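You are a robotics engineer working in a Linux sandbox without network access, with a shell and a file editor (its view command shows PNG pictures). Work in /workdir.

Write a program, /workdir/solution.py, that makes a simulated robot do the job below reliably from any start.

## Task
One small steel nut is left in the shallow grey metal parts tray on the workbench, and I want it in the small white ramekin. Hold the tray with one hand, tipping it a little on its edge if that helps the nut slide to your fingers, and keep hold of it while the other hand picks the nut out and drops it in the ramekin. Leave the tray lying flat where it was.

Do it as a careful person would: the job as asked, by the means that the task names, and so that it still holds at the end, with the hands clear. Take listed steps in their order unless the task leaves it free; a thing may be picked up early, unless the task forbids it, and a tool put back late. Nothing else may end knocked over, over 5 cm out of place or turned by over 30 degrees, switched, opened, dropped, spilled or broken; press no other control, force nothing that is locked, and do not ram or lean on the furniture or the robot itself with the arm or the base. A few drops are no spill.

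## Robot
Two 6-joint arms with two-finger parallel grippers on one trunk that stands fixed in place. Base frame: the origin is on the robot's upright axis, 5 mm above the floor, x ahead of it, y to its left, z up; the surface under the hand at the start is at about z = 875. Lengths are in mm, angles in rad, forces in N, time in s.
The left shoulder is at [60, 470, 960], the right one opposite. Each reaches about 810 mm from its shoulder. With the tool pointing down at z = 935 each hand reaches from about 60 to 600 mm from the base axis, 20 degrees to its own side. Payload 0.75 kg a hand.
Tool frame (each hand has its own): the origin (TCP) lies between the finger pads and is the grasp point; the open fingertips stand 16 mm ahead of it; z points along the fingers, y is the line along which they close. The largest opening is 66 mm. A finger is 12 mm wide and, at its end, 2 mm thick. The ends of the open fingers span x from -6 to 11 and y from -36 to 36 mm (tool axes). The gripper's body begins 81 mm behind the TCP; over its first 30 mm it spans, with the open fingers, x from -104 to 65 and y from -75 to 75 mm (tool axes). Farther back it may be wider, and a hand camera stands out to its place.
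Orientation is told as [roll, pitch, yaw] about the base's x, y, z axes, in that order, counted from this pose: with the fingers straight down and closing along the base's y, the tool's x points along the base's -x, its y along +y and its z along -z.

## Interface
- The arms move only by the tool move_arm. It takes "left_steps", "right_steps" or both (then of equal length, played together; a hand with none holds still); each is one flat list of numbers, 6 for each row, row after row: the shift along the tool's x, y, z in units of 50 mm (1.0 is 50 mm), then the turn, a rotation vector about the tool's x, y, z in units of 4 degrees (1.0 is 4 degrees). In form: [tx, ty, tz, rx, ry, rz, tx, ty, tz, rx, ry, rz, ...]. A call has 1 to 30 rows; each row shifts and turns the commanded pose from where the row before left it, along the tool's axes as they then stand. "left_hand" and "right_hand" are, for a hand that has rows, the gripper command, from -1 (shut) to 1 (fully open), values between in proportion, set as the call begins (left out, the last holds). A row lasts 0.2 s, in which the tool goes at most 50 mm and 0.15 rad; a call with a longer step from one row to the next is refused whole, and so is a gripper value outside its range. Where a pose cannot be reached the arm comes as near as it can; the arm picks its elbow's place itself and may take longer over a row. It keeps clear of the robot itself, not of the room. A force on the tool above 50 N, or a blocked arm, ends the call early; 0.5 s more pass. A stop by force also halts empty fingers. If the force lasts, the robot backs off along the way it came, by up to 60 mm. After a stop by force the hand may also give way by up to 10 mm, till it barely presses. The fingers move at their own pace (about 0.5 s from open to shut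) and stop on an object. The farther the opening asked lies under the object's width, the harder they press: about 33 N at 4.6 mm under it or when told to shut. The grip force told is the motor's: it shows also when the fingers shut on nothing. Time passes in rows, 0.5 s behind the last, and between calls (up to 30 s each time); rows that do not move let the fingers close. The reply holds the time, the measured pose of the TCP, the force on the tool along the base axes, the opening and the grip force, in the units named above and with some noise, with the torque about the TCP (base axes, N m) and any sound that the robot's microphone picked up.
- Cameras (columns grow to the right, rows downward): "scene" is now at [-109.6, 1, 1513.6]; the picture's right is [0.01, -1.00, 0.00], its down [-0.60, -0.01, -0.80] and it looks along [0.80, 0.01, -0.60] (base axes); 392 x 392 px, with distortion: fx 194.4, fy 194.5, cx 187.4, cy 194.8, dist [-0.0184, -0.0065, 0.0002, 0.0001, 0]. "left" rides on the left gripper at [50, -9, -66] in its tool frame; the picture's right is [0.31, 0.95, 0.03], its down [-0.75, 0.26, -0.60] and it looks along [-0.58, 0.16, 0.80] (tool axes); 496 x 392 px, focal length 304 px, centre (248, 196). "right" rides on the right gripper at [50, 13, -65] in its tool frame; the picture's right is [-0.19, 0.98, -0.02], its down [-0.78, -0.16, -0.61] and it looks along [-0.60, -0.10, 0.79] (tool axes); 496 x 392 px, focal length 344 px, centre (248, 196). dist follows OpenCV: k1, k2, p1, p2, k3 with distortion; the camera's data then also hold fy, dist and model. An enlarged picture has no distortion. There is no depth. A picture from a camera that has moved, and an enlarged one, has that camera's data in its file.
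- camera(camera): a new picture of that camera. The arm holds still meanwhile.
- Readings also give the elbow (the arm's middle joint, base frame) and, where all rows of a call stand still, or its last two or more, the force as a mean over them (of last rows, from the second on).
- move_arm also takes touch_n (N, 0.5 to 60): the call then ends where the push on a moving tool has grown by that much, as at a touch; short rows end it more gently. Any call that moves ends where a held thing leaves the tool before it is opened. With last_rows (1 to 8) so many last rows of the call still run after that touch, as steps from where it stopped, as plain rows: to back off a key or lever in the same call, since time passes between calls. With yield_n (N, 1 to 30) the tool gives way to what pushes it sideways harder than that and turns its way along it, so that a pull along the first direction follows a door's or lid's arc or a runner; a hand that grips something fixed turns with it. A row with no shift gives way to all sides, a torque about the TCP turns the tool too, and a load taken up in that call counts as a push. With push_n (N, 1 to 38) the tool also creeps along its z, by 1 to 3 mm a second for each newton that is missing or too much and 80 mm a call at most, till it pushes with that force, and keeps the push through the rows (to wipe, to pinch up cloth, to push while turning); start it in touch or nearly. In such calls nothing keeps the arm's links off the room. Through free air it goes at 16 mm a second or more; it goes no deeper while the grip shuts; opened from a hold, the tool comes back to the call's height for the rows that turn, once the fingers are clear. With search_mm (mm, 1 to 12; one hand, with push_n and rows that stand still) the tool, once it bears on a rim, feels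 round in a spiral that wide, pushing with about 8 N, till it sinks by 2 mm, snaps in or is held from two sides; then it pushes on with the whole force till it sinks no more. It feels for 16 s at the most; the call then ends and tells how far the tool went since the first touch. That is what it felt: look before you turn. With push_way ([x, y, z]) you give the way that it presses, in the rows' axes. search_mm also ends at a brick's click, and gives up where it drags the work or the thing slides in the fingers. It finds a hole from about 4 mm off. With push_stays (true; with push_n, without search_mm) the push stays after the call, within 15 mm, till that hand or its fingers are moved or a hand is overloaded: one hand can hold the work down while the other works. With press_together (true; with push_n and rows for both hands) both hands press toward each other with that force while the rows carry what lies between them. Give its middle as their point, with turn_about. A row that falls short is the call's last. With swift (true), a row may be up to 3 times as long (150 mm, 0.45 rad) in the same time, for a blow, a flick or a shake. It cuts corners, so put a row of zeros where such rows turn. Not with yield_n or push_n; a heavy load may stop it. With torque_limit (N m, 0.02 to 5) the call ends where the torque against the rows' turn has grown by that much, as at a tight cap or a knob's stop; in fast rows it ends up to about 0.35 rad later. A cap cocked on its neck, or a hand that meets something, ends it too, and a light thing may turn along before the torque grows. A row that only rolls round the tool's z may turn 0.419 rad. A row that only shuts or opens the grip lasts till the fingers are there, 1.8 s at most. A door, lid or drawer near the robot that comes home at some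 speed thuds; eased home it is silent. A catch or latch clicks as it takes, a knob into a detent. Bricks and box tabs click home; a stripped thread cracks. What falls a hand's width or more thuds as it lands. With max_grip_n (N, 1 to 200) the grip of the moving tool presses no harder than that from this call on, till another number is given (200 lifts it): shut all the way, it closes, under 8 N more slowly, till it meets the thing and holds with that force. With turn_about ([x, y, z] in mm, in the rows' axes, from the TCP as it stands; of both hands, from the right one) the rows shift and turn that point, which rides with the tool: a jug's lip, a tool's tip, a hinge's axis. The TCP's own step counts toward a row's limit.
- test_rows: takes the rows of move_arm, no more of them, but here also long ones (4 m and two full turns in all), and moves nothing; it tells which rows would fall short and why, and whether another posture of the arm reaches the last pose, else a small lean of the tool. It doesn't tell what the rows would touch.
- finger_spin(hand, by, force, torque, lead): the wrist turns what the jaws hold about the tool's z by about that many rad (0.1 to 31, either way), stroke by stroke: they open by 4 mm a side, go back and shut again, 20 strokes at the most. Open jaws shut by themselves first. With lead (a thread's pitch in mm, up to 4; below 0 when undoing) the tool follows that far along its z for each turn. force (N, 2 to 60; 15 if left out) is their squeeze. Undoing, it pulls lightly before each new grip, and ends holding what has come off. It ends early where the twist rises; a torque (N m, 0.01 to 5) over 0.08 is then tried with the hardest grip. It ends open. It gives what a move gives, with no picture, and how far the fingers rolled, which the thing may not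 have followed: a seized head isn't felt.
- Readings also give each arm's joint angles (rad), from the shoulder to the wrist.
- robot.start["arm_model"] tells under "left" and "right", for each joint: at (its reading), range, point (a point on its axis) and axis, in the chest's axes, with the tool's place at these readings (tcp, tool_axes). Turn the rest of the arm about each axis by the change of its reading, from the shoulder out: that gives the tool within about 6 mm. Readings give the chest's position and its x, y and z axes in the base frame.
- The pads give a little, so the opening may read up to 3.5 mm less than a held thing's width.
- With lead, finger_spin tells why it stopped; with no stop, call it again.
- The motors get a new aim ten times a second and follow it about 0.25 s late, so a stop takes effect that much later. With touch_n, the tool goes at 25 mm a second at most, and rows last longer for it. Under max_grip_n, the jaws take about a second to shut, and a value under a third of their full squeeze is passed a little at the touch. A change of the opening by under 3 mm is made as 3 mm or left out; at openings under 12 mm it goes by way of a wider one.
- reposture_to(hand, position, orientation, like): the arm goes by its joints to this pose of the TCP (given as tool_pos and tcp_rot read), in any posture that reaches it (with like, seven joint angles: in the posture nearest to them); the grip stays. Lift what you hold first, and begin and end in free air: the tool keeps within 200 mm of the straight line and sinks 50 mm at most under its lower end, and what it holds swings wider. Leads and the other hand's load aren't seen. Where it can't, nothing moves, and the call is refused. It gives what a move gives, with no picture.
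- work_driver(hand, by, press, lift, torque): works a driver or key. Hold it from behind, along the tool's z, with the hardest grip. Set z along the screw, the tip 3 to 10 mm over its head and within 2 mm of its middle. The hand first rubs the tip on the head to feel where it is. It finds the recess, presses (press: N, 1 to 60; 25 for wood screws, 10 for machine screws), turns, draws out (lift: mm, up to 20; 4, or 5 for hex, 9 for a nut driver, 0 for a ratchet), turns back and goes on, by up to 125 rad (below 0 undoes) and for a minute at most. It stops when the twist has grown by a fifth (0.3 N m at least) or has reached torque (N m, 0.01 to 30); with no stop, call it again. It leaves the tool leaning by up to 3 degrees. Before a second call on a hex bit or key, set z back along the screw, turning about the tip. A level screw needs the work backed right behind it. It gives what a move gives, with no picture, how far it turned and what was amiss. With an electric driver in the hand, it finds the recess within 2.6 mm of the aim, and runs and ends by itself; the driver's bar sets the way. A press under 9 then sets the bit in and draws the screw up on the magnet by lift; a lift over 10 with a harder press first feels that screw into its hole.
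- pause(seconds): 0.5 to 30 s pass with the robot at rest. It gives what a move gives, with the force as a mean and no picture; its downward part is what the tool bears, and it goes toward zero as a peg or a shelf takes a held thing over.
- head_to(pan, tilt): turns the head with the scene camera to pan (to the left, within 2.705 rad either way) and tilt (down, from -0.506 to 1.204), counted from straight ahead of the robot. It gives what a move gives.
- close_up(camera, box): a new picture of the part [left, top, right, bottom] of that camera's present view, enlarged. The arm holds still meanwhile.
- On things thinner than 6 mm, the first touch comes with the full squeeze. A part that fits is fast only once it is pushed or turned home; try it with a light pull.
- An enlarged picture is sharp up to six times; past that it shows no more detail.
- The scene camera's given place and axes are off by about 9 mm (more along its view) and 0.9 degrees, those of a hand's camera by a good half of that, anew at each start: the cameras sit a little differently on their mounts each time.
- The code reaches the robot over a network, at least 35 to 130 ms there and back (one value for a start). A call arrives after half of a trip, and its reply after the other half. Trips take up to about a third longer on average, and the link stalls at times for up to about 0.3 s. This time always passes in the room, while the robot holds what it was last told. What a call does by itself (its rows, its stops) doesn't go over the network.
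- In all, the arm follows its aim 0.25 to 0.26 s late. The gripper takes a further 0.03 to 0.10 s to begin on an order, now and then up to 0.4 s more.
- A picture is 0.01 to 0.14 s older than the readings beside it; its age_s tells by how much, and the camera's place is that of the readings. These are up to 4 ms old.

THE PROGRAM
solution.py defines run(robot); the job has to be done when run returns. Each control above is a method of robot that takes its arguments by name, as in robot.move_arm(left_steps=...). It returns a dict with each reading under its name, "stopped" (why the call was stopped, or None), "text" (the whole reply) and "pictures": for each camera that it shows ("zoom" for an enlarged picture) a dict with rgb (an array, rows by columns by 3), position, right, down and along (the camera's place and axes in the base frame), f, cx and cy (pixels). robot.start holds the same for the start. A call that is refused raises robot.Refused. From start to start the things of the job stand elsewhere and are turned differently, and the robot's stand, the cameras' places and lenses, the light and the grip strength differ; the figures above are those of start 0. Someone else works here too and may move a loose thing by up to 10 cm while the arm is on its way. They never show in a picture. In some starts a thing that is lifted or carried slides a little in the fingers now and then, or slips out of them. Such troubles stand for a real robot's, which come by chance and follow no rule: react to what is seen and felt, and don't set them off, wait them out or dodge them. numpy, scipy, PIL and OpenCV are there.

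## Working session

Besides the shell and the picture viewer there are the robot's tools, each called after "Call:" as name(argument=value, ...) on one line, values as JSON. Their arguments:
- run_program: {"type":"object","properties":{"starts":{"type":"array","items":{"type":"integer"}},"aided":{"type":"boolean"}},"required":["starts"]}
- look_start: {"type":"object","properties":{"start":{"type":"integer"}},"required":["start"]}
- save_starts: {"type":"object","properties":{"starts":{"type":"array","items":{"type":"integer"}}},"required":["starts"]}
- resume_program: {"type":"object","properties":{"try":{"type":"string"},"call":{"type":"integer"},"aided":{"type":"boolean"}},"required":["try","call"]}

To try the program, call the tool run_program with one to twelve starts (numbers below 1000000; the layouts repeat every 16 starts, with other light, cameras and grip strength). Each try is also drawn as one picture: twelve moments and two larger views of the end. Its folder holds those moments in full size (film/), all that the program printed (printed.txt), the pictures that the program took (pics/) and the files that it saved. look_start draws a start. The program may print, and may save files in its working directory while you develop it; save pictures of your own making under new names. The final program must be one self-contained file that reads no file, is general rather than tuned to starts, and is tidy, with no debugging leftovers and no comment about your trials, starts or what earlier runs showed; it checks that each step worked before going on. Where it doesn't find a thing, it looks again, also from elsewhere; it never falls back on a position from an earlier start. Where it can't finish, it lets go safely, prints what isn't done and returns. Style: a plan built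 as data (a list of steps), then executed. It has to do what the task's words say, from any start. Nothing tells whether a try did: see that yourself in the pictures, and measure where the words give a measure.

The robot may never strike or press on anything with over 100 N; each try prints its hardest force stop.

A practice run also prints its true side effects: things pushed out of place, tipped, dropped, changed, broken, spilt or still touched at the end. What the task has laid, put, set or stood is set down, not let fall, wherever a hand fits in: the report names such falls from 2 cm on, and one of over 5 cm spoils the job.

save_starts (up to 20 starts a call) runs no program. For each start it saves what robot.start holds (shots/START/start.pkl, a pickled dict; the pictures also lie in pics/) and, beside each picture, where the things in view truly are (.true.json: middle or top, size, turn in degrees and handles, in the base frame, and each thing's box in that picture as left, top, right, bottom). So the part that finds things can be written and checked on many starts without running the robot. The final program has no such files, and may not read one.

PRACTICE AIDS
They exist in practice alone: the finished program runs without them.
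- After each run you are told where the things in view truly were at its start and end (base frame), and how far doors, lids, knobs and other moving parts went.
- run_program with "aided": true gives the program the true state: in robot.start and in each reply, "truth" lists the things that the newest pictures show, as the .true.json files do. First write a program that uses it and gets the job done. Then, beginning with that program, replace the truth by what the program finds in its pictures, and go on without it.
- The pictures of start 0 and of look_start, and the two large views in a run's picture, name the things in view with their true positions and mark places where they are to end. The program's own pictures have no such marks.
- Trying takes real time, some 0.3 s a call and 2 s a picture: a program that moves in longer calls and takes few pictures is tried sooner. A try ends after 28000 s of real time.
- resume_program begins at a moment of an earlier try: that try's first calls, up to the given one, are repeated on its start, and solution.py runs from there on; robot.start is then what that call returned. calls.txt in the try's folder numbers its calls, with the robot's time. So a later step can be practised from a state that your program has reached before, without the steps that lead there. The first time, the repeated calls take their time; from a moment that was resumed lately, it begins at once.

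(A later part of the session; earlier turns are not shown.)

```bash
cd /workdir; sed -n 1,480p dev/main.py
```

```text
"""One hand holds the parts tray by its wall while the other moves the nut from the tray into the ramekin.

Things are found by laying their outlines on the pictures. All places are told as the scene camera sees
them; each hand learns how its own readings differ from that by looking at the thing that it goes for.
Lengths are in mm, angles in degrees.
"""
from typing import Callable, NamedTuple

import cv2
import numpy as np
from scipy import ndimage
from scipy.optimize import differential_evolution
from scipy.spatial.transform import Rotation

UP = np.array([0.0, 0.0, 1.0])
WORK_AREA = np.array([480.0, 0.0, 878.0])
HEAD_POSES = ((0.0, 0.8), (0.3, 0.7), (-0.3, 0.7), (0.0, 1.0))

TRAY_HALF = np.array([70.0, 100.0])
TRAY_HEIGHT, TRAY_SHEET, TRAY_WALL = 30.0, 1.4, 4.0
RAMEKIN_RIM, RAMEKIN_FOOT, RAMEKIN_BORE, RAMEKIN_HEIGHT, RAMEKIN_FLOOR = 41.5, 38.0, 37.0, 42.0, 5.0
NUT_RADIUS, NUT_HEIGHT, NUT_HOLE = 8.7, 6.5, 3.9
NUT_WIDTHS, WALL_WIDTHS = (4.0, 21.0), (0.8, 7.0)

SHOULDERS = {"left": np.array([60.0, 470.0, 960.0]), "right": np.array([60.0, -470.0, 960.0])}
LINK, REACH, FULL_REACH = 303.0, 575.0, 594.0
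TOOL_DOWN = np.diag([-1.0, 1.0, -1.0])
TIP, WRIST = np.array([3.8, 0.0, 16.0]), np.array([0.0, 0.0, -200.0])
HAND_BALLS = np.array([[4, 0, 0, 12], [2, -18, -38, 24], [2, 18, -38, 24], [52, 0, -78, 19], [30, 0, -100, 22],
                       [-2, -56, -86, 24], [-2, -20, -86, 24], [-2, 20, -86, 24], [-2, 56, -86, 24],
                       [-48, 0, -110, 28], [-84, 0, -108, 30], [0, 0, -145, 46], [0, 0, -180, 44]], float)
FOREARM_RADII = np.array([40.0, 46.0, 54.0, 44.0, 38.0, 38.0, 38.0])
FULL_OPENING, WALL_OPENING, NUT_OPENING = 66.0, 42.0, 32.0
GRIP_HEIGHT, DROP_DEPTH = 13.0, 27.0
ATTEMPTS = 8


class Setback(Exception):
    """A step did not work out, so the job has to look again and plan anew."""


# ---------------------------------------------------------------- geometry

class Pose(NamedTuple):
    """A place with three axes; both may be stacked along leading dimensions."""
    place: np.ndarray
    axes: np.ndarray

    def outer(self, points):
        return np.asarray(points, float) @ self.axes.T + self.place

    def inner(self, points):
        return (points - self.place) @ self.axes

    def shifted(self, by):
        return Pose(self.place + by, self.axes)

    def backed(self, distance):
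        return self.shifted(-distance * self.axes[..., 2])


def norm(vectors):
    return np.linalg.norm(vectors, axis=-1)


def unit(vectors):
    return vectors / (norm(vectors)[..., None] + 1e-9)


def level(vectors):
    return vectors * [1, 1, 0]


def turn(degrees):
    return Rotation.from_rotvec(degrees, degrees=True).as_matrix()


def turn_of(axes):
    return Rotation.from_matrix(axes).as_rotvec(degrees=True)


def yawed(degrees):
    return turn(np.multiply.outer(degrees, UP))


def heading_of(vectors):
    return np.degrees(np.arctan2(vectors[..., 1], vectors[..., 0]))


def aimed(heading, lean):
    """Tool axes whose fingers point down and, by the lean, toward the heading."""
    return yawed(heading) @ turn(np.multiply.outer(lean, [0, -1, 0])) @ TOOL_DOWN


def grid(half_x, half_y, step):
    xs, ys = np.arange(-half_x, half_x + step / 2, step), np.arange(-half_y, half_y + step / 2, step)
    return np.stack(np.meshgrid(xs, ys, [0.0], indexing="ij"), -1).reshape(-1, 3)


def circle(radius, z, sides):
    angles = np.linspace(0, -2 * np.pi, sides + 1)
    return np.c_[radius * np.cos(angles), radius * np.sin(angles), np.full(sides + 1, z)]


def tray_ring(inset, z):
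    return np.c_[[[-1, -1], [-1, 1], [1, 1], [1, -1], [-1, -1]] * (TRAY_HALF - inset), np.full(5, z)]


def strokes(corners, length):
    """A polyline cut into short strokes, as an array of pairs of ends."""
    corners = np.array(corners, float)
    points = [corners[:1]]
    for a, b in zip(corners[:-1], corners[1:]):
        points.append(np.linspace(a, b, max(1, round(norm(b - a) / length)) + 1)[1:])
    points = np.concatenate(points)
    return np.stack([points[:-1], points[1:]], 1)


def finger_outline(side, opening, length):
    """A finger's end as the hand's camera sees it, in the tool frame."""
    y = opening / 2
    line = np.array([[8.7 + 0.204 * length, y + 2.1 + 0.431 * length, 16 - length], [8.7, y + 2.1, 16],
                     [8.7, y, 16], [-1.1, y, 16], [-1.1 - 0.54 * length, y + 0.147 * length, 16 - 1.5 * length]])
    return (line * [1, side, 1])[::-side]


def on_hand(tip, points):
    """Points of the tool frame for a hand whose fingertips have that pose."""
    return (points - TIP) @ np.swapaxes(tip.axes, -1, -2) + tip.place[..., None, :]


def arm_joints(name, tip):
    """The wrist and the elbow."""
    wrist = tip.place + tip.axes @ (WRIST - TIP)
    span = wrist - SHOULDERS[name]
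    rise = np.sqrt(np.maximum(LINK ** 2 - norm(span) ** 2 / 4, 0))[..., None]
    return wrist, wrist - span / 2 + rise * unit(UP - unit(span) * unit(span)[..., 2:])


def stretch(name, tip):
    return norm(arm_joints(name, tip)[0] - SHOULDERS[name])


def arm_balls(name, tip):
    """The middles and radii of balls that cover the hand and the forearm."""
    forearm = np.linspace(*arm_joints(name, tip), len(FOREARM_RADII), axis=-2)
    return np.concatenate([on_hand(tip, HAND_BALLS[:, :3]), forearm], -2), np.r_[HAND_BALLS[:, 3], FOREARM_RADII]


def outside_tray(tray, points):
    """How far points lie outside the tray's outline, seen from above."""
    beyond = abs(tray.inner(points)[..., :2]) - TRAY_HALF
    return norm(np.maximum(beyond, 0)) + np.minimum(beyond.max(-1), 0)


def outside_ramekin(ramekin, points):
    return norm(level(points - ramekin.place)) - RAMEKIN_RIM


def wall_gap(outside, over_rim):
    """The distance of points from a vessel's wall."""
    return np.hypot(outside + TRAY_WALL / 2, np.maximum(over_rim + TRAY_WALL / 2, 0)) - TRAY_WALL / 2


# ---------------------------------------------------------------- outlines of the things

def facing(sides, eye):
    middles = sides.mean(1)[:, :2]
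    return ((eye[:2] - middles) * middles).sum(1) > 0


def tray_model(eye, length=7.0):
    """The tray's edges as an eye sees them, in the tray's own frame; it is greyer than the wood round it."""
    top, foot = tray_ring(0, TRAY_HEIGHT), tray_ring(0, 0)
    lip, floor = tray_ring(TRAY_SHEET, TRAY_HEIGHT), tray_ring(TRAY_SHEET, TRAY_SHEET)
    inner = np.concatenate([strokes(floor, length)] + [strokes([floor[k], lip[k]], length) for k in range(4)])
    middles = inner.mean(1)
    at_rim = middles + (eye - middles) * (TRAY_HEIGHT - middles[:, 2:]) / (eye[2] - middles[:, 2:])
    edges = [strokes(top, length), strokes(lip, length), inner[(abs(at_rim[:, :2]) < TRAY_HALF - TRAY_SHEET).all(1)]]
    for k in np.flatnonzero(facing(strokes(top, np.inf), eye)):
        edges.append(strokes([top[k], foot[k], foot[k + 1], top[k + 1]], length))
    return {"edges": np.concatenate(edges), "warm": strokes(top, length)}


def ramekin_model(eye, length=6.0):
    """The ramekin's outline; it is lighter and greyer than what lies round it."""
    count = round(2 * np.pi * RAMEKIN_RIM / length)
    rim, foot, bore = (strokes(circle(radius, z, count), np.inf) for radius, z in
                       ((RAMEKIN_RIM, RAMEKIN_HEIGHT), (RAMEKIN_FOOT, 0), (RAMEKIN_BORE, RAMEKIN_HEIGHT)))
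    near = facing(rim, eye)
    outline = np.concatenate([rim[~near], foot[near]])
    return {"warm": outline, "light": np.concatenate([outline[:, ::-1], bore[near]]), "edges": rim}


def nut_model(eye, length=1.5):
    """A hexagon nut on its face; its hole is darker than its top."""
    top, foot = circle(NUT_RADIUS, NUT_HEIGHT, 6), circle(NUT_RADIUS, 0, 6)
    hole, lower = strokes(circle(NUT_HOLE, NUT_HEIGHT, 6), length), strokes(foot, length)
    near = facing(strokes(foot, np.inf), eye)
    uprights = [strokes([top[k], foot[k]], length) for k in range(6) if near[k] or near[k - 1]]
    return {"edges": np.concatenate([strokes(top, length), hole, lower[facing(lower, eye)]] + uprights), "light": hole}


def finger_model(opening):
    """Both fingers; they are darker and greyer than what lies behind them."""
    outline = np.concatenate([strokes(finger_outline(side, opening, 30), 2) for side in (-1, 1)]) - TIP
    return lambda eye: {"light": outline, "warm": outline[::2]}


def joined(model):
    """A model's strokes in one array, with the slice that belongs to each image layer."""
    cuts = np.cumsum([0] + [len(part) for part in model.values()])
    return np.concatenate(list(model.values())), list(zip(model, map(slice, cuts, cuts[1:])))


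# ---------------------------------------------------------------- pictures

class Fit(NamedTuple):
    score: float
    pose: Pose


def best_of(fits):
    return max(fits, key=lambda fit: fit.score, default=Fit(0.0, None))


def sample(layer, pixels, border=cv2.BORDER_CONSTANT):
    spots = np.clip(pixels, -9, 9999).astype(np.float32).reshape(-1, 2)
    rows = np.pad(spots, ((0, 1024 - len(spots) % 1024), (0, 0))).reshape(-1, 1024, 2)
    values = cv2.remap(layer, rows, None, cv2.INTER_LINEAR, borderMode=border)
    return values.reshape(rows.size // 2, -1)[:len(spots)].reshape(pixels.shape[:-1] + layer.shape[2:])


def disk(size):
    return cv2.getStructuringElement(cv2.MORPH_ELLIPSE, (size, size))


class View:
    """One picture with its camera and the image layers that outlines are matched to."""

    def __init__(self, picture):
        axes = np.array([picture["right"], picture["down"], picture["along"]], float).T
        self.camera = Pose(np.array(picture["position"], float), axes)
        self.f = float(picture["f"])
        self.centre = np.array([picture["cx"], picture["cy"]]) - 0.5
        self.log = np.log(cv2.GaussianBlur(np.array(picture["rgb"], np.float32), (0, 0), 0.8) + 15)
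        self.open = np.ones(self.log.shape[:2], np.float32)
        self.layers = {}

    def project(self, points):
        local = self.camera.inner(points.reshape(-1, 3)).reshape(points.shape)
        return self.centre + self.f * local[..., :2] / np.maximum(local[..., 2:], 1.0)

    def lay(self, shapes):
        """The middles and normals, in pixels, of strokes in space."""
        ends = self.project(shapes).astype(np.float32)
        along = unit(ends[:, :, 1] - ends[:, :, 0])
        return (ends[:, :, 0] + ends[:, :, 1]) / 2, np.stack([along[..., 1], -along[..., 0]], -1)

    def shows(self, points):
        return sample(self.open, self.project(points)) > 0.5

    def silhouette(self, points, margin):
        mask = np.zeros_like(self.open)
        cv2.fillConvexPoly(mask, cv2.convexHull(self.project(points).round().astype(np.int32)), 1)
        return cv2.dilate(mask, disk(2 * margin + 1))

    def hide_arm(self, name, tip):
        middles, radii = arm_balls(name, tip)
        middles, radii = np.r_[middles, np.linspace(middles[-1], SHOULDERS[name], 7)], np.r_[radii, [60.0] * 7]
        for pixel, depth, radius in zip(self.project(middles), self.camera.inner(middles)[:, 2], radii):
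            if depth > radius:
                cv2.circle(self.open, pixel.astype(int).tolist(), int((radius + 14) * self.f / depth), 0, -1)

    def layer(self, kind, blur):
        if (kind, blur) not in self.layers:
            if blur:
                gain = float(np.hypot(1, blur)) if kind == "edges" else 1.0
                made = gain * cv2.GaussianBlur(self.layer(kind, 0), (0, 0), blur)
            elif kind == "light":
                made = 3 * self.log.mean(2)
            elif kind == "warm":
                made = 3 * (self.log[..., 0] - self.log[..., 2])
            else:
                gx, gy = cv2.Sobel(self.log, -1, 1, 0) / 8, cv2.Sobel(self.log, -1, 0, 1) / 8
                xx, yy, xy = (gx * gx).mean(2), (gy * gy).mean(2), (gx * gy).mean(2)
                scale = cv2.dilate(xx + yy, np.ones((3, 3))) + 0.02 ** 2 + 4 * np.median(xx + yy)
                made = np.dstack([xx - yy, 2 * xy]) * (self.open / scale)[..., None]
            self.layers[kind, blur] = made
        return self.layers[kind, blur]

    def match(self, kind, spots, normals, blur):
        """How well an edge with that normal fits at each spot: any edge, or a rise of the named layer."""
        layer = self.layer(kind, blur)
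        if kind == "edges":
            z = sample(layer, spots)
            return z[..., 0] * (normals[..., 0] ** 2 - normals[..., 1] ** 2) + z[..., 1] * 2 * normals.prod(-1)
        ahead, behind = (sample(layer, spots + way * (blur + 0.7) * normals, cv2.BORDER_REPLICATE) for way in (1, -1))
        return np.tanh(ahead - behind) * sample(self.open, spots)

    def clutter(self, around):
        """The pixels that differ, in colour or by sharp edges, from the bare bench round a place."""
        log = cv2.GaussianBlur(self.log, (0, 0), 1.0)
        traits = np.dstack([np.diff(log), *np.gradient(log.mean(2))])
        places = around + grid(150, 250, 5)
        wood = sample(traits, self.project(places[self.shows(places)]), cv2.BORDER_REPLICATE)
        usual = np.median(wood, 0)
        weight = np.diag((1.5 * np.median(abs(wood - usual), 0) + 1e-4) ** -2)

        def oddness(values):
            return np.sqrt(((values - usual) @ weight * (values - usual)).sum(-1))

        for _ in range(3):
            plain = wood[oddness(wood) < 3.5]
            usual, weight = plain.mean(0), np.linalg.pinv(np.cov(plain.T))
        odd = cv2.morphologyEx((oddness(traits) > 5.5).astype(np.uint8), cv2.MORPH_CLOSE, disk(9))
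        patches = ndimage.label(odd == 0)[0]
        return cv2.erode(odd | (np.bincount(patches.ravel())[patches] < 1500), disk(5)).astype(np.float32)


def align(view, outline, parts, spread, blurs, crowd):
    """Finds the parameters, near zero by their spread, for which an outline lies best on the picture.

    outline(parameters) gives strokes in space; parts pairs each image layer with a slice of those strokes.
    A crowd of guesses slides onto the nearest edges; a second crowd starts around the best of them.
    """
    random, spread = np.random.default_rng(0), np.array(spread, float)
    eye, offsets = np.eye(len(spread)), np.arange(-3.0, 4.0)[:, None, None]

    def laid(guesses):
        return view.lay(outline(guesses * spread))

    def matches(spots, normals, blur):
        return np.concatenate([view.match(kind, spots[..., part, :], normals[:, part], blur)
                               for kind, part in parts], -1)

    def slide(guesses, blur):
        spots, normals = laid(guesses)
        fits = np.maximum(matches(spots + (blur * offsets)[..., None] * normals, normals, blur), 1e-3)
        votes, strength = (fits * np.exp(-offsets ** 2 / 18)) ** 4, fits.max(0) * (fits.max(0) > 0.02)
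        gap = blur * (votes * offsets).sum(0) / votes.sum(0)
        slope = np.stack([((laid(guesses + 0.05 * e)[0] - spots) * normals).sum(-1) / 0.05 for e in eye], -1)
        step = np.zeros_like(guesses)
        for _ in range(3):
            miss = gap - (slope @ step[..., None])[..., 0]
            weighted = (slope * (strength / (blur ** 2 + miss ** 2))[..., None]).transpose(0, 2, 1)
            stiffness = weighted @ slope
            step = np.linalg.solve(stiffness + eye, weighted @ gap[..., None] - guesses[..., None])[..., 0]
        return guesses + step, stiffness

    def scores(guesses, blur):
        spots, normals = laid(guesses)
        return matches(spots, normals, blur).sum(1) / (0.7 * sample(view.open, spots).sum(1) + 0.3 * spots.shape[1])

    best, scatter = np.zeros(len(spread)), eye
    for _ in range(2):
        guesses = random.multivariate_normal(best, scatter, crowd)
        for blur in blurs:
            guesses = np.r_[guesses, [best]]
            for _ in range(3):
                guesses, stiffness = slide(guesses, blur)
            order = np.argsort(0.003 * (guesses ** 2).sum(1) - scores(guesses, min(blur, 2)))[:len(guesses) // 2]
            guesses, stiffness = guesses[order], stiffness[order]
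        best, scatter = guesses[0], np.linalg.inv(stiffness[0] / 20000 + eye)
    return best * spread, float(scores(best[None], blurs[-1])[0])


def fit_model(view, model, guess, shift, twist=(0, 0, 0), size=0.0, pivot=None, blurs=(4, 2, 1), crowd=40):
    """Shifts a modelled thing, and twists and sizes it about a pivot, until it lies on the picture."""
    pivot = guess.place if pivot is None else pivot
    shape, parts = joined(model(guess.inner(view.camera.place)))
    points = guess.outer(shape.reshape(-1, 3)) - pivot

    def outline(p):
        moved = points @ (turn(-p[:, 3:6]) * (1 + p[:, 6, None, None])) + (pivot + p[:, :3])[:, None]
        return moved.reshape(len(p), -1, 2, 3)

    best, score = align(view, outline, parts, [*shift, *twist, size], blurs, crowd)
    spin = turn(best[3:6])
    return Fit(score, Pose(pivot + spin @ (guess.place - pivot) + best[:3], spin @ guess.axes))


def scan(view, model, length, places, turns, blur, count):
    """The few poses, out of many places and turns, at which a model fits the picture best."""
    places = places[view.shows(places)]
    if not len(places):
        return []
    table = []
    for axes in turns:
        shape, parts = joined(model(Pose(places.mean(0), axes).inner(view.camera.place), length))
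        spots, normals = view.lay(shape @ axes.T + places[:, None, None])
        table.append(sum(view.match(kind, spots[:, part], normals[:, part], blur).mean(1) for kind, part in parts))
    scores, best_turns, found = np.max(table, 0), np.argmax(table, 0), []
    for _ in range(count):
        k = scores.argmax()
        found.append(Pose(places[k], turns[best_turns[k]]))
        scores[norm(places - places[k]) < 3 * length] = -np.inf
    return found


def find_nut(view, places, blur):
    guesses = scan(view, nut_model, 4, places, yawed([0, 20, 40]), blur, 4)
    return best_of(fit_model(view, nut_model, guess, (1.5, 1.5, 0), (0, 0, 15), 0.06, blurs=(blur, 0.55 * blur), crowd=12)
                   for guess in guesses)


# ---------------------------------------------------------------- hands

class Hand:
    """One arm, moved by the pose of its fingertips."""

    def __init__(self, robot, readings, name):
        self.robot, self.readings, self.name = robot, readings, name
        self.shift, self.twist = np.zeros(3), np.eye(3)
        self.lens_error, self.lens_score = np.zeros(3), 0.0
        view = View(robot.start["pictures"][name])
        self.calibrate(view)
        self.lens = self.mount_of(view)

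    @property
    def width(self):
        return self.readings[f"{self.name}_grip_width"]

    @property
    def read_tip(self):
        axes = Rotation.from_euler("xyz", self.readings[f"{self.name}_tcp_rot"]).as_matrix() @ TOOL_DOWN
        return Pose(self.readings[f"{self.name}_tool_pos"] + axes @ TIP, axes)

    @property
    def tip(self):
        return Pose(self.read_tip.place + self.shift, self.read_tip.axes @ self.twist)

    def as_read(self, tip):
        return Pose(tip.place - self.shift, tip.axes @ self.twist.T)

    def holds(self, widths):
        return widths[0] < self.width < widths[1] and self.readings[f"{self.name}_grip_force"] > 5

    def calibrate(self, view):
        """Learns from the open fingers where the camera sits on its bracket."""
        fit = fit_model(view, finger_model(self.width), self.read_tip, (5, 5, 5), blurs=(8, 4, 2, 1))
        if fit.score > self.lens_score:
            self.lens_error, self.lens_score = self.read_tip.inner(fit.pose.place), fit.score

    def mount_of(self, view):
        tip = self.read_tip
        return Pose(tip.inner(view.camera.place) - self.lens_error, tip.axes.T @ view.camera.axes)

    def look(self, other):
        picture = self.robot.camera(camera=self.name)["pictures"][self.name]
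        if self.width > FULL_OPENING - 3:
            self.calibrate(View(picture))
        view, tip = View(picture), self.tip
        self.lens = self.mount_of(view)
        view.camera = Pose(tip.outer(self.lens.place), tip.axes @ self.lens.axes)
        for side in (-1, 1):
            root = [[-25, side * (self.width / 2 + 40), -66], [22, side * (self.width / 2 + 40), -45]]
            view.open *= 1 - view.silhouette(on_hand(tip, np.r_[finger_outline(side, self.width, 55), root]), 4)
        view.hide_arm(other.name, other.tip)
        return view

    def viewpoint(self, place, heading):
        """The pose from which the camera sees all round a place, over and between the open fingers."""
        to_tips = self.lens.inner(np.zeros(3))
        ray = self.lens.axes @ unit(np.array([to_tips[0] / to_tips[2], -0.19, 1]))
        axes = aimed(heading, np.clip(41 - np.degrees(np.arccos(ray[2])), 10, 25))
        ray = axes @ ray
        return Pose(place - ray * np.maximum(265, -195 / ray[..., 2:]) - axes @ self.lens.place, axes)

    def settle(self, thing, seen):
        """Corrects the hand's own pose so that a thing lies where it is known to, not where it was seen."""
        tip, read = self.tip, self.read_tip
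        self.shift = thing.outer(seen.inner(tip.place)) - read.place
        self.twist = read.axes.T @ thing.axes @ seen.axes.T @ tip.axes

    def send(self, rows, opening=None):
        order = {f"{self.name}_steps": np.ravel(rows).tolist()}
        if opening is not None:
            order[f"{self.name}_hand"] = opening / 33 - 1
        try:
```

```bash
cd /workdir; sed -n '481,$p' dev/main.py
```

```text
            self.readings.update(self.robot.move_arm(**order))
        except self.robot.Refused as refusal:
            raise Setback(f"a move of the {self.name} hand was refused: {refusal}") from refusal
        if self.readings["stopped"]:
            raise Setback(self.readings["stopped"])

    def drive(self, target, pace, opening=None):
        """Commands, in a straight line, the whole way from where the fingertips are read to a target."""
        here, there = self.read_tip, self.as_read(target)
        way = (there.place - there.axes @ TIP) - (here.place - here.axes @ TIP)
        swing = turn_of(here.axes.T @ there.axes)
        count = int(np.clip(np.ceil(max(norm(way) / pace, norm(swing) / 7.5)), 1, 30))
        shifts = way @ here.axes @ turn(np.outer(np.arange(count), swing / count))
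        self.send(np.c_[shifts / 50, np.tile(swing / 4, (count, 1))] / count, opening)

    def go(self, target, within, pace=15, opening=None):
        """Drives to a target, or as near as the arm stretches, until the soft joints have followed."""
        inward = unit(level(SHOULDERS[self.name] - target.place))
        for _ in range(100):
            if stretch(self.name, self.as_read(target)) > FULL_REACH:
                target = target.shifted(2 * inward)
        last_miss = np.inf
        for _ in range(4):
            self.drive(target, pace, opening)
            miss = norm(self.tip.place - target.place)
            if miss < within or last_miss - 1 < miss < 1.5 * within:
                return
            if miss > min(last_miss - 1, 55):
                break
            last_miss = miss
        raise Setback(f"the {self.name} hand did not get where it was sent")

    def grip(self, opening):
        for _ in range(4):
            before = self.width
            self.send(np.zeros((2, 6)), opening)
            if abs(self.width - before) < 0.5 or (opening and abs(self.width - opening) < 3):
                return

    def draw_back(self, distance, within):
        """Backs away along the fingers, first taking up the slack by which the arm sags when it rises."""
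        start = self.tip
        self.drive(start.shifted(22 * UP), 22)
        self.go(start.backed(distance), within, 20)

    def park(self):
        """Rises close to the shoulder, over all that stands on the bench, and swings aside of the view."""
        shoulder = SHOULDERS[self.name]
        first, last = heading_of(self.tip.place - shoulder), -55 * np.sign(shoulder[1])
        for heading in np.linspace(first, last, int(abs(last - first) // 30) + 2):
            target = Pose(shoulder + yawed(heading) @ [310, 0, 380], aimed(heading, 55))
            if norm(target.place - self.tip.place) > 45:
                self.go(target, 45, 40)


# ---------------------------------------------------------------- what is on the bench

class Scene:
    """The tray, the ramekin, the nut and the room that other things take up."""
    CELL, CELLS = 6.0, (92, 151, 50)

    def __init__(self, robot, hands):
        self.robot, self.hands = robot, hands
        self.head = self.frame = self.bench = None
        self.tray = self.ramekin = self.nut = None
        self.covered = np.zeros(self.CELLS, bool)
        self.known = np.zeros(self.CELLS[:2], bool)
        self.air_gaps = self.floor_gaps = None

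    def turn_head(self, head):
        if head != self.head:
            self.robot.head_to(pan=head[0], tilt=head[1])
            self.head, self.frame = head, View(self.robot.camera(camera="scene")["pictures"]["scene"])

    def zoom(self, place, half):
        side = min(self.frame.open.shape)
        radius = min(half * self.frame.f / self.frame.camera.inner(place)[2], side / 2)
        middle = np.clip(self.frame.project(place), radius, side - radius)
        box = [int(edge) for edge in np.r_[middle - radius, middle + radius]]
        view = View(self.robot.close_up(camera="scene", box=box)["pictures"]["zoom"])
        for hand in self.hands:
            view.hide_arm(hand.name, hand.tip)
        return view

    def fit_tray(self, guess, shift=6, twist=3):
        rise = 8 if self.bench is None else 0
        return fit_model(self.zoom(guess.place, 160), tray_model, guess, (shift + rise, shift, rise), (0, 0, twist))

    def follow_tray(self):
        """Measures anew a tray that a hand holds and partly hides."""
        fit = self.fit_tray(self.tray, 8, 4)
        if fit.score < 0.35:
            raise Setback("the tray has not followed the hand")
        self.move_tray(fit.pose)

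    def find_tray(self, wide, middle):
        guesses = scan(wide, tray_model, 25, middle + grid(280, 450, 9), yawed(np.arange(-90, 90, 9)), 3, 3)
        rough = best_of(fit_model(wide, tray_model, guess, (12, 12, 0), (0, 0, 7)) for guess in guesses)
        fit = self.fit_tray(rough.pose)
        if fit.score > 0.45:
            self.tray, self.bench = fit.pose, fit.pose.place[2]
        return fit.score > 0.45

    def find_ramekin(self, wide, middle):
        guesses = scan(wide, ramekin_model, 15, level(middle) + self.bench * UP + grid(280, 450, 7), yawed([0]), 2, 4)
        rough = best_of(fit_model(wide, ramekin_model, guess, (8, 8, 0), crowd=16) for guess in guesses)
        fit = fit_model(self.zoom(rough.pose.place, 130), ramekin_model, rough.pose, (5, 5, 0))
        if fit.score > 0.45:
            self.ramekin = fit.pose
        return fit.score > 0.45

    def survey(self, tray_is_held):
        """Finds the tray and the ramekin, turning the head if need be, and maps everything else."""
        for head in sorted(HEAD_POSES, key=lambda pose: pose != self.head):
            self.turn_head(head)
            middle = yawed(np.degrees(head[0])) @ level(WORK_AREA) + UP * (self.bench or WORK_AREA[2])
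            wide = self.zoom(middle, 480)
            if tray_is_held:
                self.follow_tray()
            if (tray_is_held or self.find_tray(wide, middle)) and self.find_ramekin(wide, middle):
                self.map_clutter(wide)
                return
        self.turn_head(HEAD_POSES[0])
        raise Setback("the tray and the ramekin are not both to be seen")

    @property
    def corner(self):
        return np.array([250.0, -450.0, self.bench])

    def map_clutter(self, view):
        """Takes each spot of the bench to be filled as high up as something covers the bench behind it."""
        cells = self.corner + self.CELL * np.moveaxis(np.indices(self.CELLS), 0, -1)
        pixels, shown = view.project(cells), view.shows(cells)
        tray = self.tray.outer(np.r_[tray_ring(0, 0), tray_ring(0, TRAY_HEIGHT)])
        ramekin = self.ramekin.outer(np.r_[circle(RAMEKIN_RIM, 0, 16), circle(RAMEKIN_RIM, RAMEKIN_HEIGHT, 16)])
        known = np.maximum(view.silhouette(tray, 5), view.silhouette(ramekin, 5))
        clutter = view.clutter((self.tray.place + self.ramekin.place) / 2)
        self.covered = np.where(shown, sample(clutter, pixels) > 0.5, self.covered)
        self.known = np.where(shown[..., 0], sample(known, pixels[:, :, 0]) > 0.5, self.known)
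        filled = np.logical_and.accumulate(self.covered, 2) & ~self.known[..., None]
        feet = ndimage.binary_opening(filled[..., 0], np.ones((3, 3)))
        bulk = ndimage.binary_opening(filled, disk(7)[..., None])
        self.floor_gaps = self.CELL * (ndimage.distance_transform_edt(~feet) - ndimage.distance_transform_edt(feet))
        self.air_gaps = self.CELL * (ndimage.distance_transform_edt(~bulk) - ndimage.distance_transform_edt(bulk))

    def gap(self, gaps, points):
        """The distance of points from the other things, read from one of the two maps."""
        cells = np.moveaxis((points - self.corner) / self.CELL, -1, 0)[:gaps.ndim]
        return ndimage.map_coordinates(gaps, cells, order=1, cval=200.0) - self.CELL / 2

    def resting(self, places):
        """Those of the places where the nut has room, each at the height of what it would lie on."""
        tray, ramekin = outside_tray(self.tray, places), outside_ramekin(self.ramekin, places)
        heights = self.bench + TRAY_WALL * (tray < 0) + RAMEKIN_FLOOR * (ramekin < 0)
        return np.c_[places[:, :2], heights][(abs(tray + 2) > 4) & (abs(ramekin + 4) > 4)]

    def nut_areas(self):
        """Where to look for the nut, the likeliest area first, each with the half width of a picture of it."""
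        between = (self.tray.place + self.ramekin.place) / 2
        return [(self.resting(self.tray.outer(grid(62, 92, 1.5))), 140),
                (self.resting(self.ramekin.outer(grid(30, 30, 1.5))), 130),
                (self.resting(between + grid(160, 160, 2)), 180)]

    def in_ramekin(self, place):
        return outside_ramekin(self.ramekin, place) < 0

    def move_tray(self, tray):
        if self.nut is not None and outside_tray(self.tray, self.nut) < 0:
            self.nut = tray.outer(self.tray.inner(self.nut))
        self.tray = tray


# ---------------------------------------------------------------- where the hands go

class Stance(NamedTuple):
    """The pose of the hand on the tray, a slide of the tray, and the other hand's poses at the nut and ramekin."""
    grip: Pose
    slide: np.ndarray
    pick: Pose
    drop: Pose


def lack(gaps, wanted):
    """Squared shortfalls, summed over all but the first dimension."""
    return (np.maximum(wanted - gaps, 0) ** 2).reshape(len(gaps), -1).sum(1)


def arm_risk(scene, hand, tip, slide):
    """How badly stacked poses bend the wrist or crowd the things, with the tray slid by that much."""
    wrist, elbow = arm_joints(hand.name, tip)
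    bend = np.degrees(np.arccos((unit(wrist - elbow) * tip.axes[..., 2]).sum(-1)))
    middles, radii = arm_balls(hand.name, tip)
    body, size = middles[:, 3:9], radii[3:9]
    height = body[..., 2] - scene.bench
    tray = wall_gap(outside_tray(scene.tray, body - slide[:, None]), height - TRAY_HEIGHT)
    ramekin = wall_gap(outside_ramekin(scene.ramekin, body), height - RAMEKIN_HEIGHT)
    return (lack(np.minimum(bend - 25, 118 - bend), 0) + lack(np.minimum(np.minimum(tray, ramekin), height) - size, 10)
            + 0.1 * lack(scene.gap(scene.air_gaps, middles) - radii, 22))


def reach_risk(hand, tip):
    return lack(REACH - stretch(hand.name, hand.as_read(tip)), 0)


def holding_risk(scene, holder, stance):
    grip, slide, still = stance.grip, stance.slide, np.zeros_like(stance.slide)
    rim = scene.tray.outer(strokes(tray_ring(0, 0), 25)[:, 0])
    swept = rim + np.linspace(still, slide, 6, axis=1)[:, :, None]
    gaps = np.minimum(scene.gap(scene.floor_gaps, swept), outside_ramekin(scene.ramekin, swept)).min(2)
    return (2 * lack(gaps.min(1), np.minimum(gaps[:, 0], 16))
            + reach_risk(holder, grip) + reach_risk(holder, grip.shifted(slide))
            + arm_risk(scene, holder, grip, still) + arm_risk(scene, holder, grip.backed(120), still)
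            + arm_risk(scene, holder, holder.viewpoint(scene.tray.place, heading_of(-grip.axes[..., 0])), still)
            + arm_risk(scene, holder, grip.shifted(slide), slide))


def picking_risk(scene, holder, picker, stance):
    pick, drop, slide = stance.pick, stance.drop, stance.slide
    fingers = np.concatenate([strokes(finger_outline(side, NUT_OPENING, 36), 5)[:, 0] for side in (-1, 1)])
    fingers = on_hand(pick, fingers)
    risk, height = reach_risk(picker, pick) + reach_risk(picker, drop), fingers[..., 2] - scene.bench
    for outside, rim in ((outside_tray(scene.tray, fingers - slide[:, None]), TRAY_HEIGHT),
                         (outside_ramekin(scene.ramekin, fingers), RAMEKIN_HEIGHT)):
        side = np.sign(np.where(height < 12, outside, 0).sum(1, keepdims=True))
        risk += 5 * lack(np.maximum(side * (outside + TRAY_WALL / 2) - TRAY_WALL / 2, height - rim).min(1), 4)
    held, radii = arm_balls(holder.name, stance.grip.shifted(slide))
    lifted, poised = pick.backed(65), drop.backed(60)
    halfway = (poised.place - lifted.place) / 2
    for tip in (pick.backed(130), pick, lifted, lifted.shifted(halfway), poised.shifted(-halfway), poised, drop,
                drop.backed(130)):
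        middles = arm_balls(picker.name, tip)[0]
        apart = norm(middles[:, :16, None] - held[:, None, :16]) - radii[:16, None] - radii[:16]
        risk += arm_risk(scene, picker, tip, slide) + 0.5 * lack(apart.min((1, 2)), 30)
    return risk + reach_risk(picker, lifted) + reach_risk(picker, poised)


def choose_stance(scene, holder, picker, wall):
    """The safest, plainest stance with the holder on that wall of the tray, with its cost and its risk.

    With no wall the holder stays as it grips; with no picker only the grip is chosen.
    """
    def stances(p):
        along, grip_lean, slide_x, slide_y, pick_turn, pick_lean, drop_turn, drop_lean = p
        zero = np.zeros((len(along), 3))
        slide = np.c_[slide_x, slide_y, zero[:, 0]]
        if wall is None:
            grip = Pose(holder.tip.place + zero, holder.tip.axes + zero[:, None])
        else:
            a, b = scene.tray.outer(tray_ring(TRAY_WALL / 2, GRIP_HEIGHT))[wall:wall + 2]
            way = unit(b - a) * np.sign((b - a) @ (a - SHOULDERS[holder.name]))
            grip = Pose((a + b) / 2 + np.outer(along, way) * (norm(b - a) / 2 - 32), aimed(heading_of(way), grip_lean))
        if picker is None:
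            return Stance(grip, zero, grip, grip)
        nut = scene.nut + slide * (outside_tray(scene.tray, scene.nut) < 0)
        mouth, shoulder = scene.ramekin.place + RAMEKIN_HEIGHT * UP, SHOULDERS[picker.name]
        drop = Pose(mouth, aimed(heading_of(mouth - shoulder) + drop_turn, drop_lean)).backed(-DROP_DEPTH)
        return Stance(grip, slide, Pose(nut, aimed(heading_of(nut - shoulder) + pick_turn, pick_lean)), drop)

    def risks(p):
        stance = stances(p)
        return holding_risk(scene, holder, stance) + (picking_risk(scene, holder, picker, stance) if picker else 0)

    def costs(p):
        leans, turns = p[[1, 5, 7]] - 20, p[[4, 6]]
        return risks(p) + 0.5 * np.hypot(p[2], p[3]) + 0.04 * (leans ** 2).sum(0) + 0.004 * (turns ** 2).sum(0)

    bounds = [(-1, 0.2), (5, 42), (-230, 120), (-200, 200), (-100, 100), (-10, 30), (-100, 100), (0, 38)]
    found = differential_evolution(costs, bounds, popsize=14, maxiter=70, tol=0.02, seed=0, polish=False,
                                   vectorized=True, updating="deferred")
    grip, slide, pick, drop = stances(found.x[:, None])
    grip, pick, drop = (Pose(tip.place[0], tip.axes[0]) for tip in (grip, pick, drop))
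    return found.fun, risks(found.x[:, None])[0], Stance(grip, slide[0], pick, drop)


# ---------------------------------------------------------------- the job

class Step(NamedTuple):
    what: str
    action: Callable
    arguments: tuple = ()


class Job:
    def __init__(self, robot):
        readings = dict(robot.start)
        self.hands = [Hand(robot, readings, name) for name in ("right", "left")]
        self.scene = Scene(robot, self.hands)
        self.holder = self.home = self.picked_at = None
        self.nut_is_in = False

    def other(self, hand):
        return self.hands[1 - self.hands.index(hand)]

    def look(self, hand):
        return hand.look(self.other(hand))

    def tray_is_at(self, goal, distance, angle):
        tray = self.scene.tray
        return norm(goal.place - tray.place) < distance and norm(turn_of(goal.axes @ tray.axes.T)) < angle

    def tray_is_home(self):
        return self.home is None or self.tray_is_at(self.home, 9, 4)

    def check_hold(self):
        if not self.holder.holds(WALL_WIDTHS):
            raise Setback("the hand has no hold of the tray")

    def check_nut(self, hand):
        if not hand.holds(NUT_WIDTHS):
            raise Setback("the nut is not in the fingers")

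    # Looking

    def survey(self):
        self.scene.survey(self.holder is not None)

    def face_tray(self, hand, heading):
        """Looks at the whole tray with a hand, which thereby learns its own pose."""
        tray = self.scene.tray
        hand.shift, hand.twist = self.other(hand).shift.copy(), np.eye(3)
        hand.go(hand.viewpoint(tray.outer([0, 0, TRAY_HEIGHT / 2]), heading), 20, 40, FULL_OPENING)
        fit = fit_model(self.look(hand), tray_model, tray, (13, 13, 10), (3, 3, 3.5), pivot=hand.tip.place,
                        blurs=(6, 4, 2, 1), crowd=100)
        if fit.score < 0.42 or norm(tray.inner(hand.read_tip.place) - fit.pose.inner(hand.tip.place)) > 48:
            raise Setback("the tray is not where it was seen")
        hand.settle(tray, fit.pose)

    def nut_searches(self):
        """Searches for the nut with the scene camera, then from the side with each free hand."""
        areas = self.scene.nut_areas()
        for places, half in areas:
            yield find_nut(self.scene.zoom(places.mean(0), half), places, 1)
        for hand in self.hands:
            if hand is not self.holder:
                heading = -90 * np.sign(SHOULDERS[hand.name][1])
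                self.face_tray(hand, heading)
                views = [self.look(hand)]
                hand.go(hand.viewpoint(self.scene.ramekin.outer([0, 0, RAMEKIN_HEIGHT]), heading), 20, 40)
                views.append(self.look(hand))
                hand.park()
                yield best_of(find_nut(view, places, 1) for view in views for places, _ in areas)

    def locate_nut(self):
        if self.nut_is_in:
            return
        for fit in self.nut_searches():
            if fit.score > 0.4:
                self.scene.nut, self.nut_is_in = fit.pose.place, self.scene.in_ramekin(fit.pose.place)
                return
        raise Setback("the nut is not to be seen")

    def sight_nut(self, hand):
        scene = self.scene
        fit = find_nut(self.look(hand), scene.resting(scene.nut + grid(15, 15, 1.0)), 2)
        if fit.score < 0.33:
            raise Setback("the nut is not where it was seen")
        scene.nut = fit.pose.place

    def check_ramekin(self):
        before = self.scene.ramekin
        self.survey()
        if norm(self.scene.ramekin.place - before.place) > 12:
            raise Setback("it has been moved")

    def check_tray(self):
        self.survey()
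        if not self.tray_is_home():
            raise Setback("it lies somewhere else")

    # Acting

    def hold_tray(self, hand, grip):
        tray = self.scene.tray
        self.face_tray(hand, heading_of(-grip.axes[:, 0]))
        hand.go(grip.backed(90), 20, 30, WALL_OPENING)
        hand.go(grip.backed(40), 8)
        self.scene.follow_tray()
        if not self.tray_is_at(tray, 7, 4):
            raise Setback("it has been moved")
        hand.go(grip, 6, 12)
        self.holder, self.home = hand, self.home or tray
        hand.grip(0)
        self.check_hold()

    def slide_tray(self, goal, distance, angle):
        """Slides the held tray flat along the bench until the scene camera sees it at a goal."""
        scene, hand = self.scene, self.holder
        for _ in range(7):
            scene.follow_tray()
            if self.tray_is_at(goal, distance, angle):
                return
            tray, tip = scene.tray, hand.tip
            hand.drive(Pose(goal.outer(tray.inner(tip.place)), goal.axes @ tray.axes.T @ tip.axes), 10)
            scene.move_tray(tray.shifted(level(hand.tip.place - tip.place)))
            self.check_hold()
        raise Setback("the tray does not slide to its place")

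    def pick_nut(self, hand, axes):
        def at_nut():
            return Pose(self.scene.nut + 5 * abs(axes[2, 0]) * UP, axes)

        self.face_tray(hand, heading_of(-axes[:, 0]))
        if stretch(hand.name, hand.as_read(at_nut())) > FULL_REACH - 3:
            raise Setback("it is out of reach")
        for _ in range(3):
            for back, within, pace in ((80, 20, 30), (45, 9, 15), (20, 7, 15)):
                hand.go(at_nut().backed(back), within, pace, NUT_OPENING)
                self.sight_nut(hand)
            hand.drive(at_nut().shifted(-6 * UP), 8)
            if hand.tip.place[2] < at_nut().place[2] - 4:
                hand.drive(hand.tip.shifted(-5 * UP), 8)
            hand.shift[2] += np.clip(at_nut().place[2] - hand.tip.place[2], -6, 6)
            self.sight_nut(hand)
            miss = (hand.tip.place - at_nut().place) @ yawed(heading_of(axes[:, 1]))
            if (abs(miss) < [7, 3.5, 2]).all():
                break
            hand.draw_back(50, 20)
        else:
            raise Setback("the fingers do not get round it")
        self.check_hold()
        hand.grip(0)
        self.picked_at = hand.tip
        self.check_nut(hand)
        hand.draw_back(68, 9)
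        self.check_nut(hand)

    def drop_nut(self, hand, drop):
        scene = self.scene
        for back, shift in ((62, 12), (40, 3)):
            hand.go(drop.backed(back), 14, 20)
            self.check_nut(hand)
            fit = fit_model(self.look(hand), ramekin_model, scene.ramekin, (shift, shift, 2), blurs=(8, 4, 2, 1))
            if fit.score < 0.3 or norm(fit.pose.place - scene.ramekin.place) > 25:
                raise Setback("the ramekin is not where it was seen")
            hand.settle(scene.ramekin, fit.pose)
        hand.go(drop, 6, 10)
        self.check_hold()
        hand.grip(hand.width + 8)
        hand.draw_back(70, 15)
        fit = find_nut(self.look(hand), scene.nut_areas()[1][0], 2)
        self.nut_is_in = fit.score > 0.33 and scene.in_ramekin(fit.pose.place)
        if not self.nut_is_in:
            raise Setback("the nut does not show in the ramekin")
        scene.nut = fit.pose.place

    def withdraw(self, hand):
        """Takes a hand out of the way; a nut that it still has is first laid back where it came from."""
        if self.picked_at and hand.holds(NUT_WIDTHS):
            self.rise(hand, 65)
            for back in (68, 25, 5):
                hand.go(self.picked_at.backed(back), 14)
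            hand.grip(NUT_OPENING)
        self.rise(hand, 140)
        hand.park()

    def rise(self, hand, height):
        lacking = (self.scene.bench or WORK_AREA[2]) + height - hand.tip.place[2]
        if lacking > 10:
            hand.draw_back(lacking / -hand.tip.axes[2, 2], 20)

    def let_go(self):
        hand, self.holder = self.holder, None
        hand.drive(hand.tip.shifted(6 * UP), 6, NUT_OPENING)
        hand.grip(NUT_OPENING)
        self.withdraw(hand)

    # Planning

    def looking_plan(self):
        plan = [Step("clear the view", self.withdraw, (hand,)) for hand in self.hands if hand is not self.holder]
        if self.holder and not self.holder.holds(WALL_WIDTHS):
            plan += [Step("let go of the tray", self.let_go)]
        return plan + [Step("find the tray and the ramekin", self.survey), Step("find the nut", self.locate_nut)]

    def working_plan(self):
        plan = []
        if not self.nut_is_in or not (self.holder or self.tray_is_home()):
            holder, stance = self.best_stance()
            picker = self.other(holder)
            if not self.holder:
                plan += [Step("take hold of the tray", self.hold_tray, (holder, stance.grip))]
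            if not self.nut_is_in:
                plan += [Step("bring the nut within reach", self.slide_tray, (self.scene.tray.shifted(stance.slide), 8, 4)),
                         Step("see that the ramekin is still there", self.check_ramekin),
                         Step("pick the nut up", self.pick_nut, (picker, stance.pick.axes)),
                         Step("drop the nut in the ramekin", self.drop_nut, (picker, stance.drop)),
                         Step("take the picking hand away", self.withdraw, (picker,))]
        if plan or self.holder:
            plan += [Step("put the tray where it was", self.slide_tray, (self.home or self.scene.tray, 4, 2)),
                     Step("let go of the tray", self.let_go)]
        return plan + [Step("see that the tray lies where it was", self.check_tray)]

    def best_stance(self):
        grips = [(self.holder, None)] if self.holder else [(hand, wall) for hand in self.hands for wall in range(4)]
        options = [(*choose_stance(self.scene, hand, None if self.nut_is_in else self.other(hand), wall), hand)
                   for hand, wall in grips]
        _, risk, stance, holder = min(options, key=lambda option: option[0])
        if risk > 400:
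            raise Setback("the hands have no safe way to the things")
        return holder, stance


def execute(plan):
    for step in plan:
        try:
            step.action(*step.arguments)
        except Setback as setback:
            raise Setback(f"could not {step.what}: {setback}") from setback


def run(robot):
    job = Job(robot)
    for _ in range(ATTEMPTS):
        try:
            execute(job.looking_plan())
            execute(job.working_plan())
        except Setback as setback:
            print(f"Looking again, {setback}.")
        else:
            print("Done: the nut is in the ramekin and the tray lies where it was.")
            return
```

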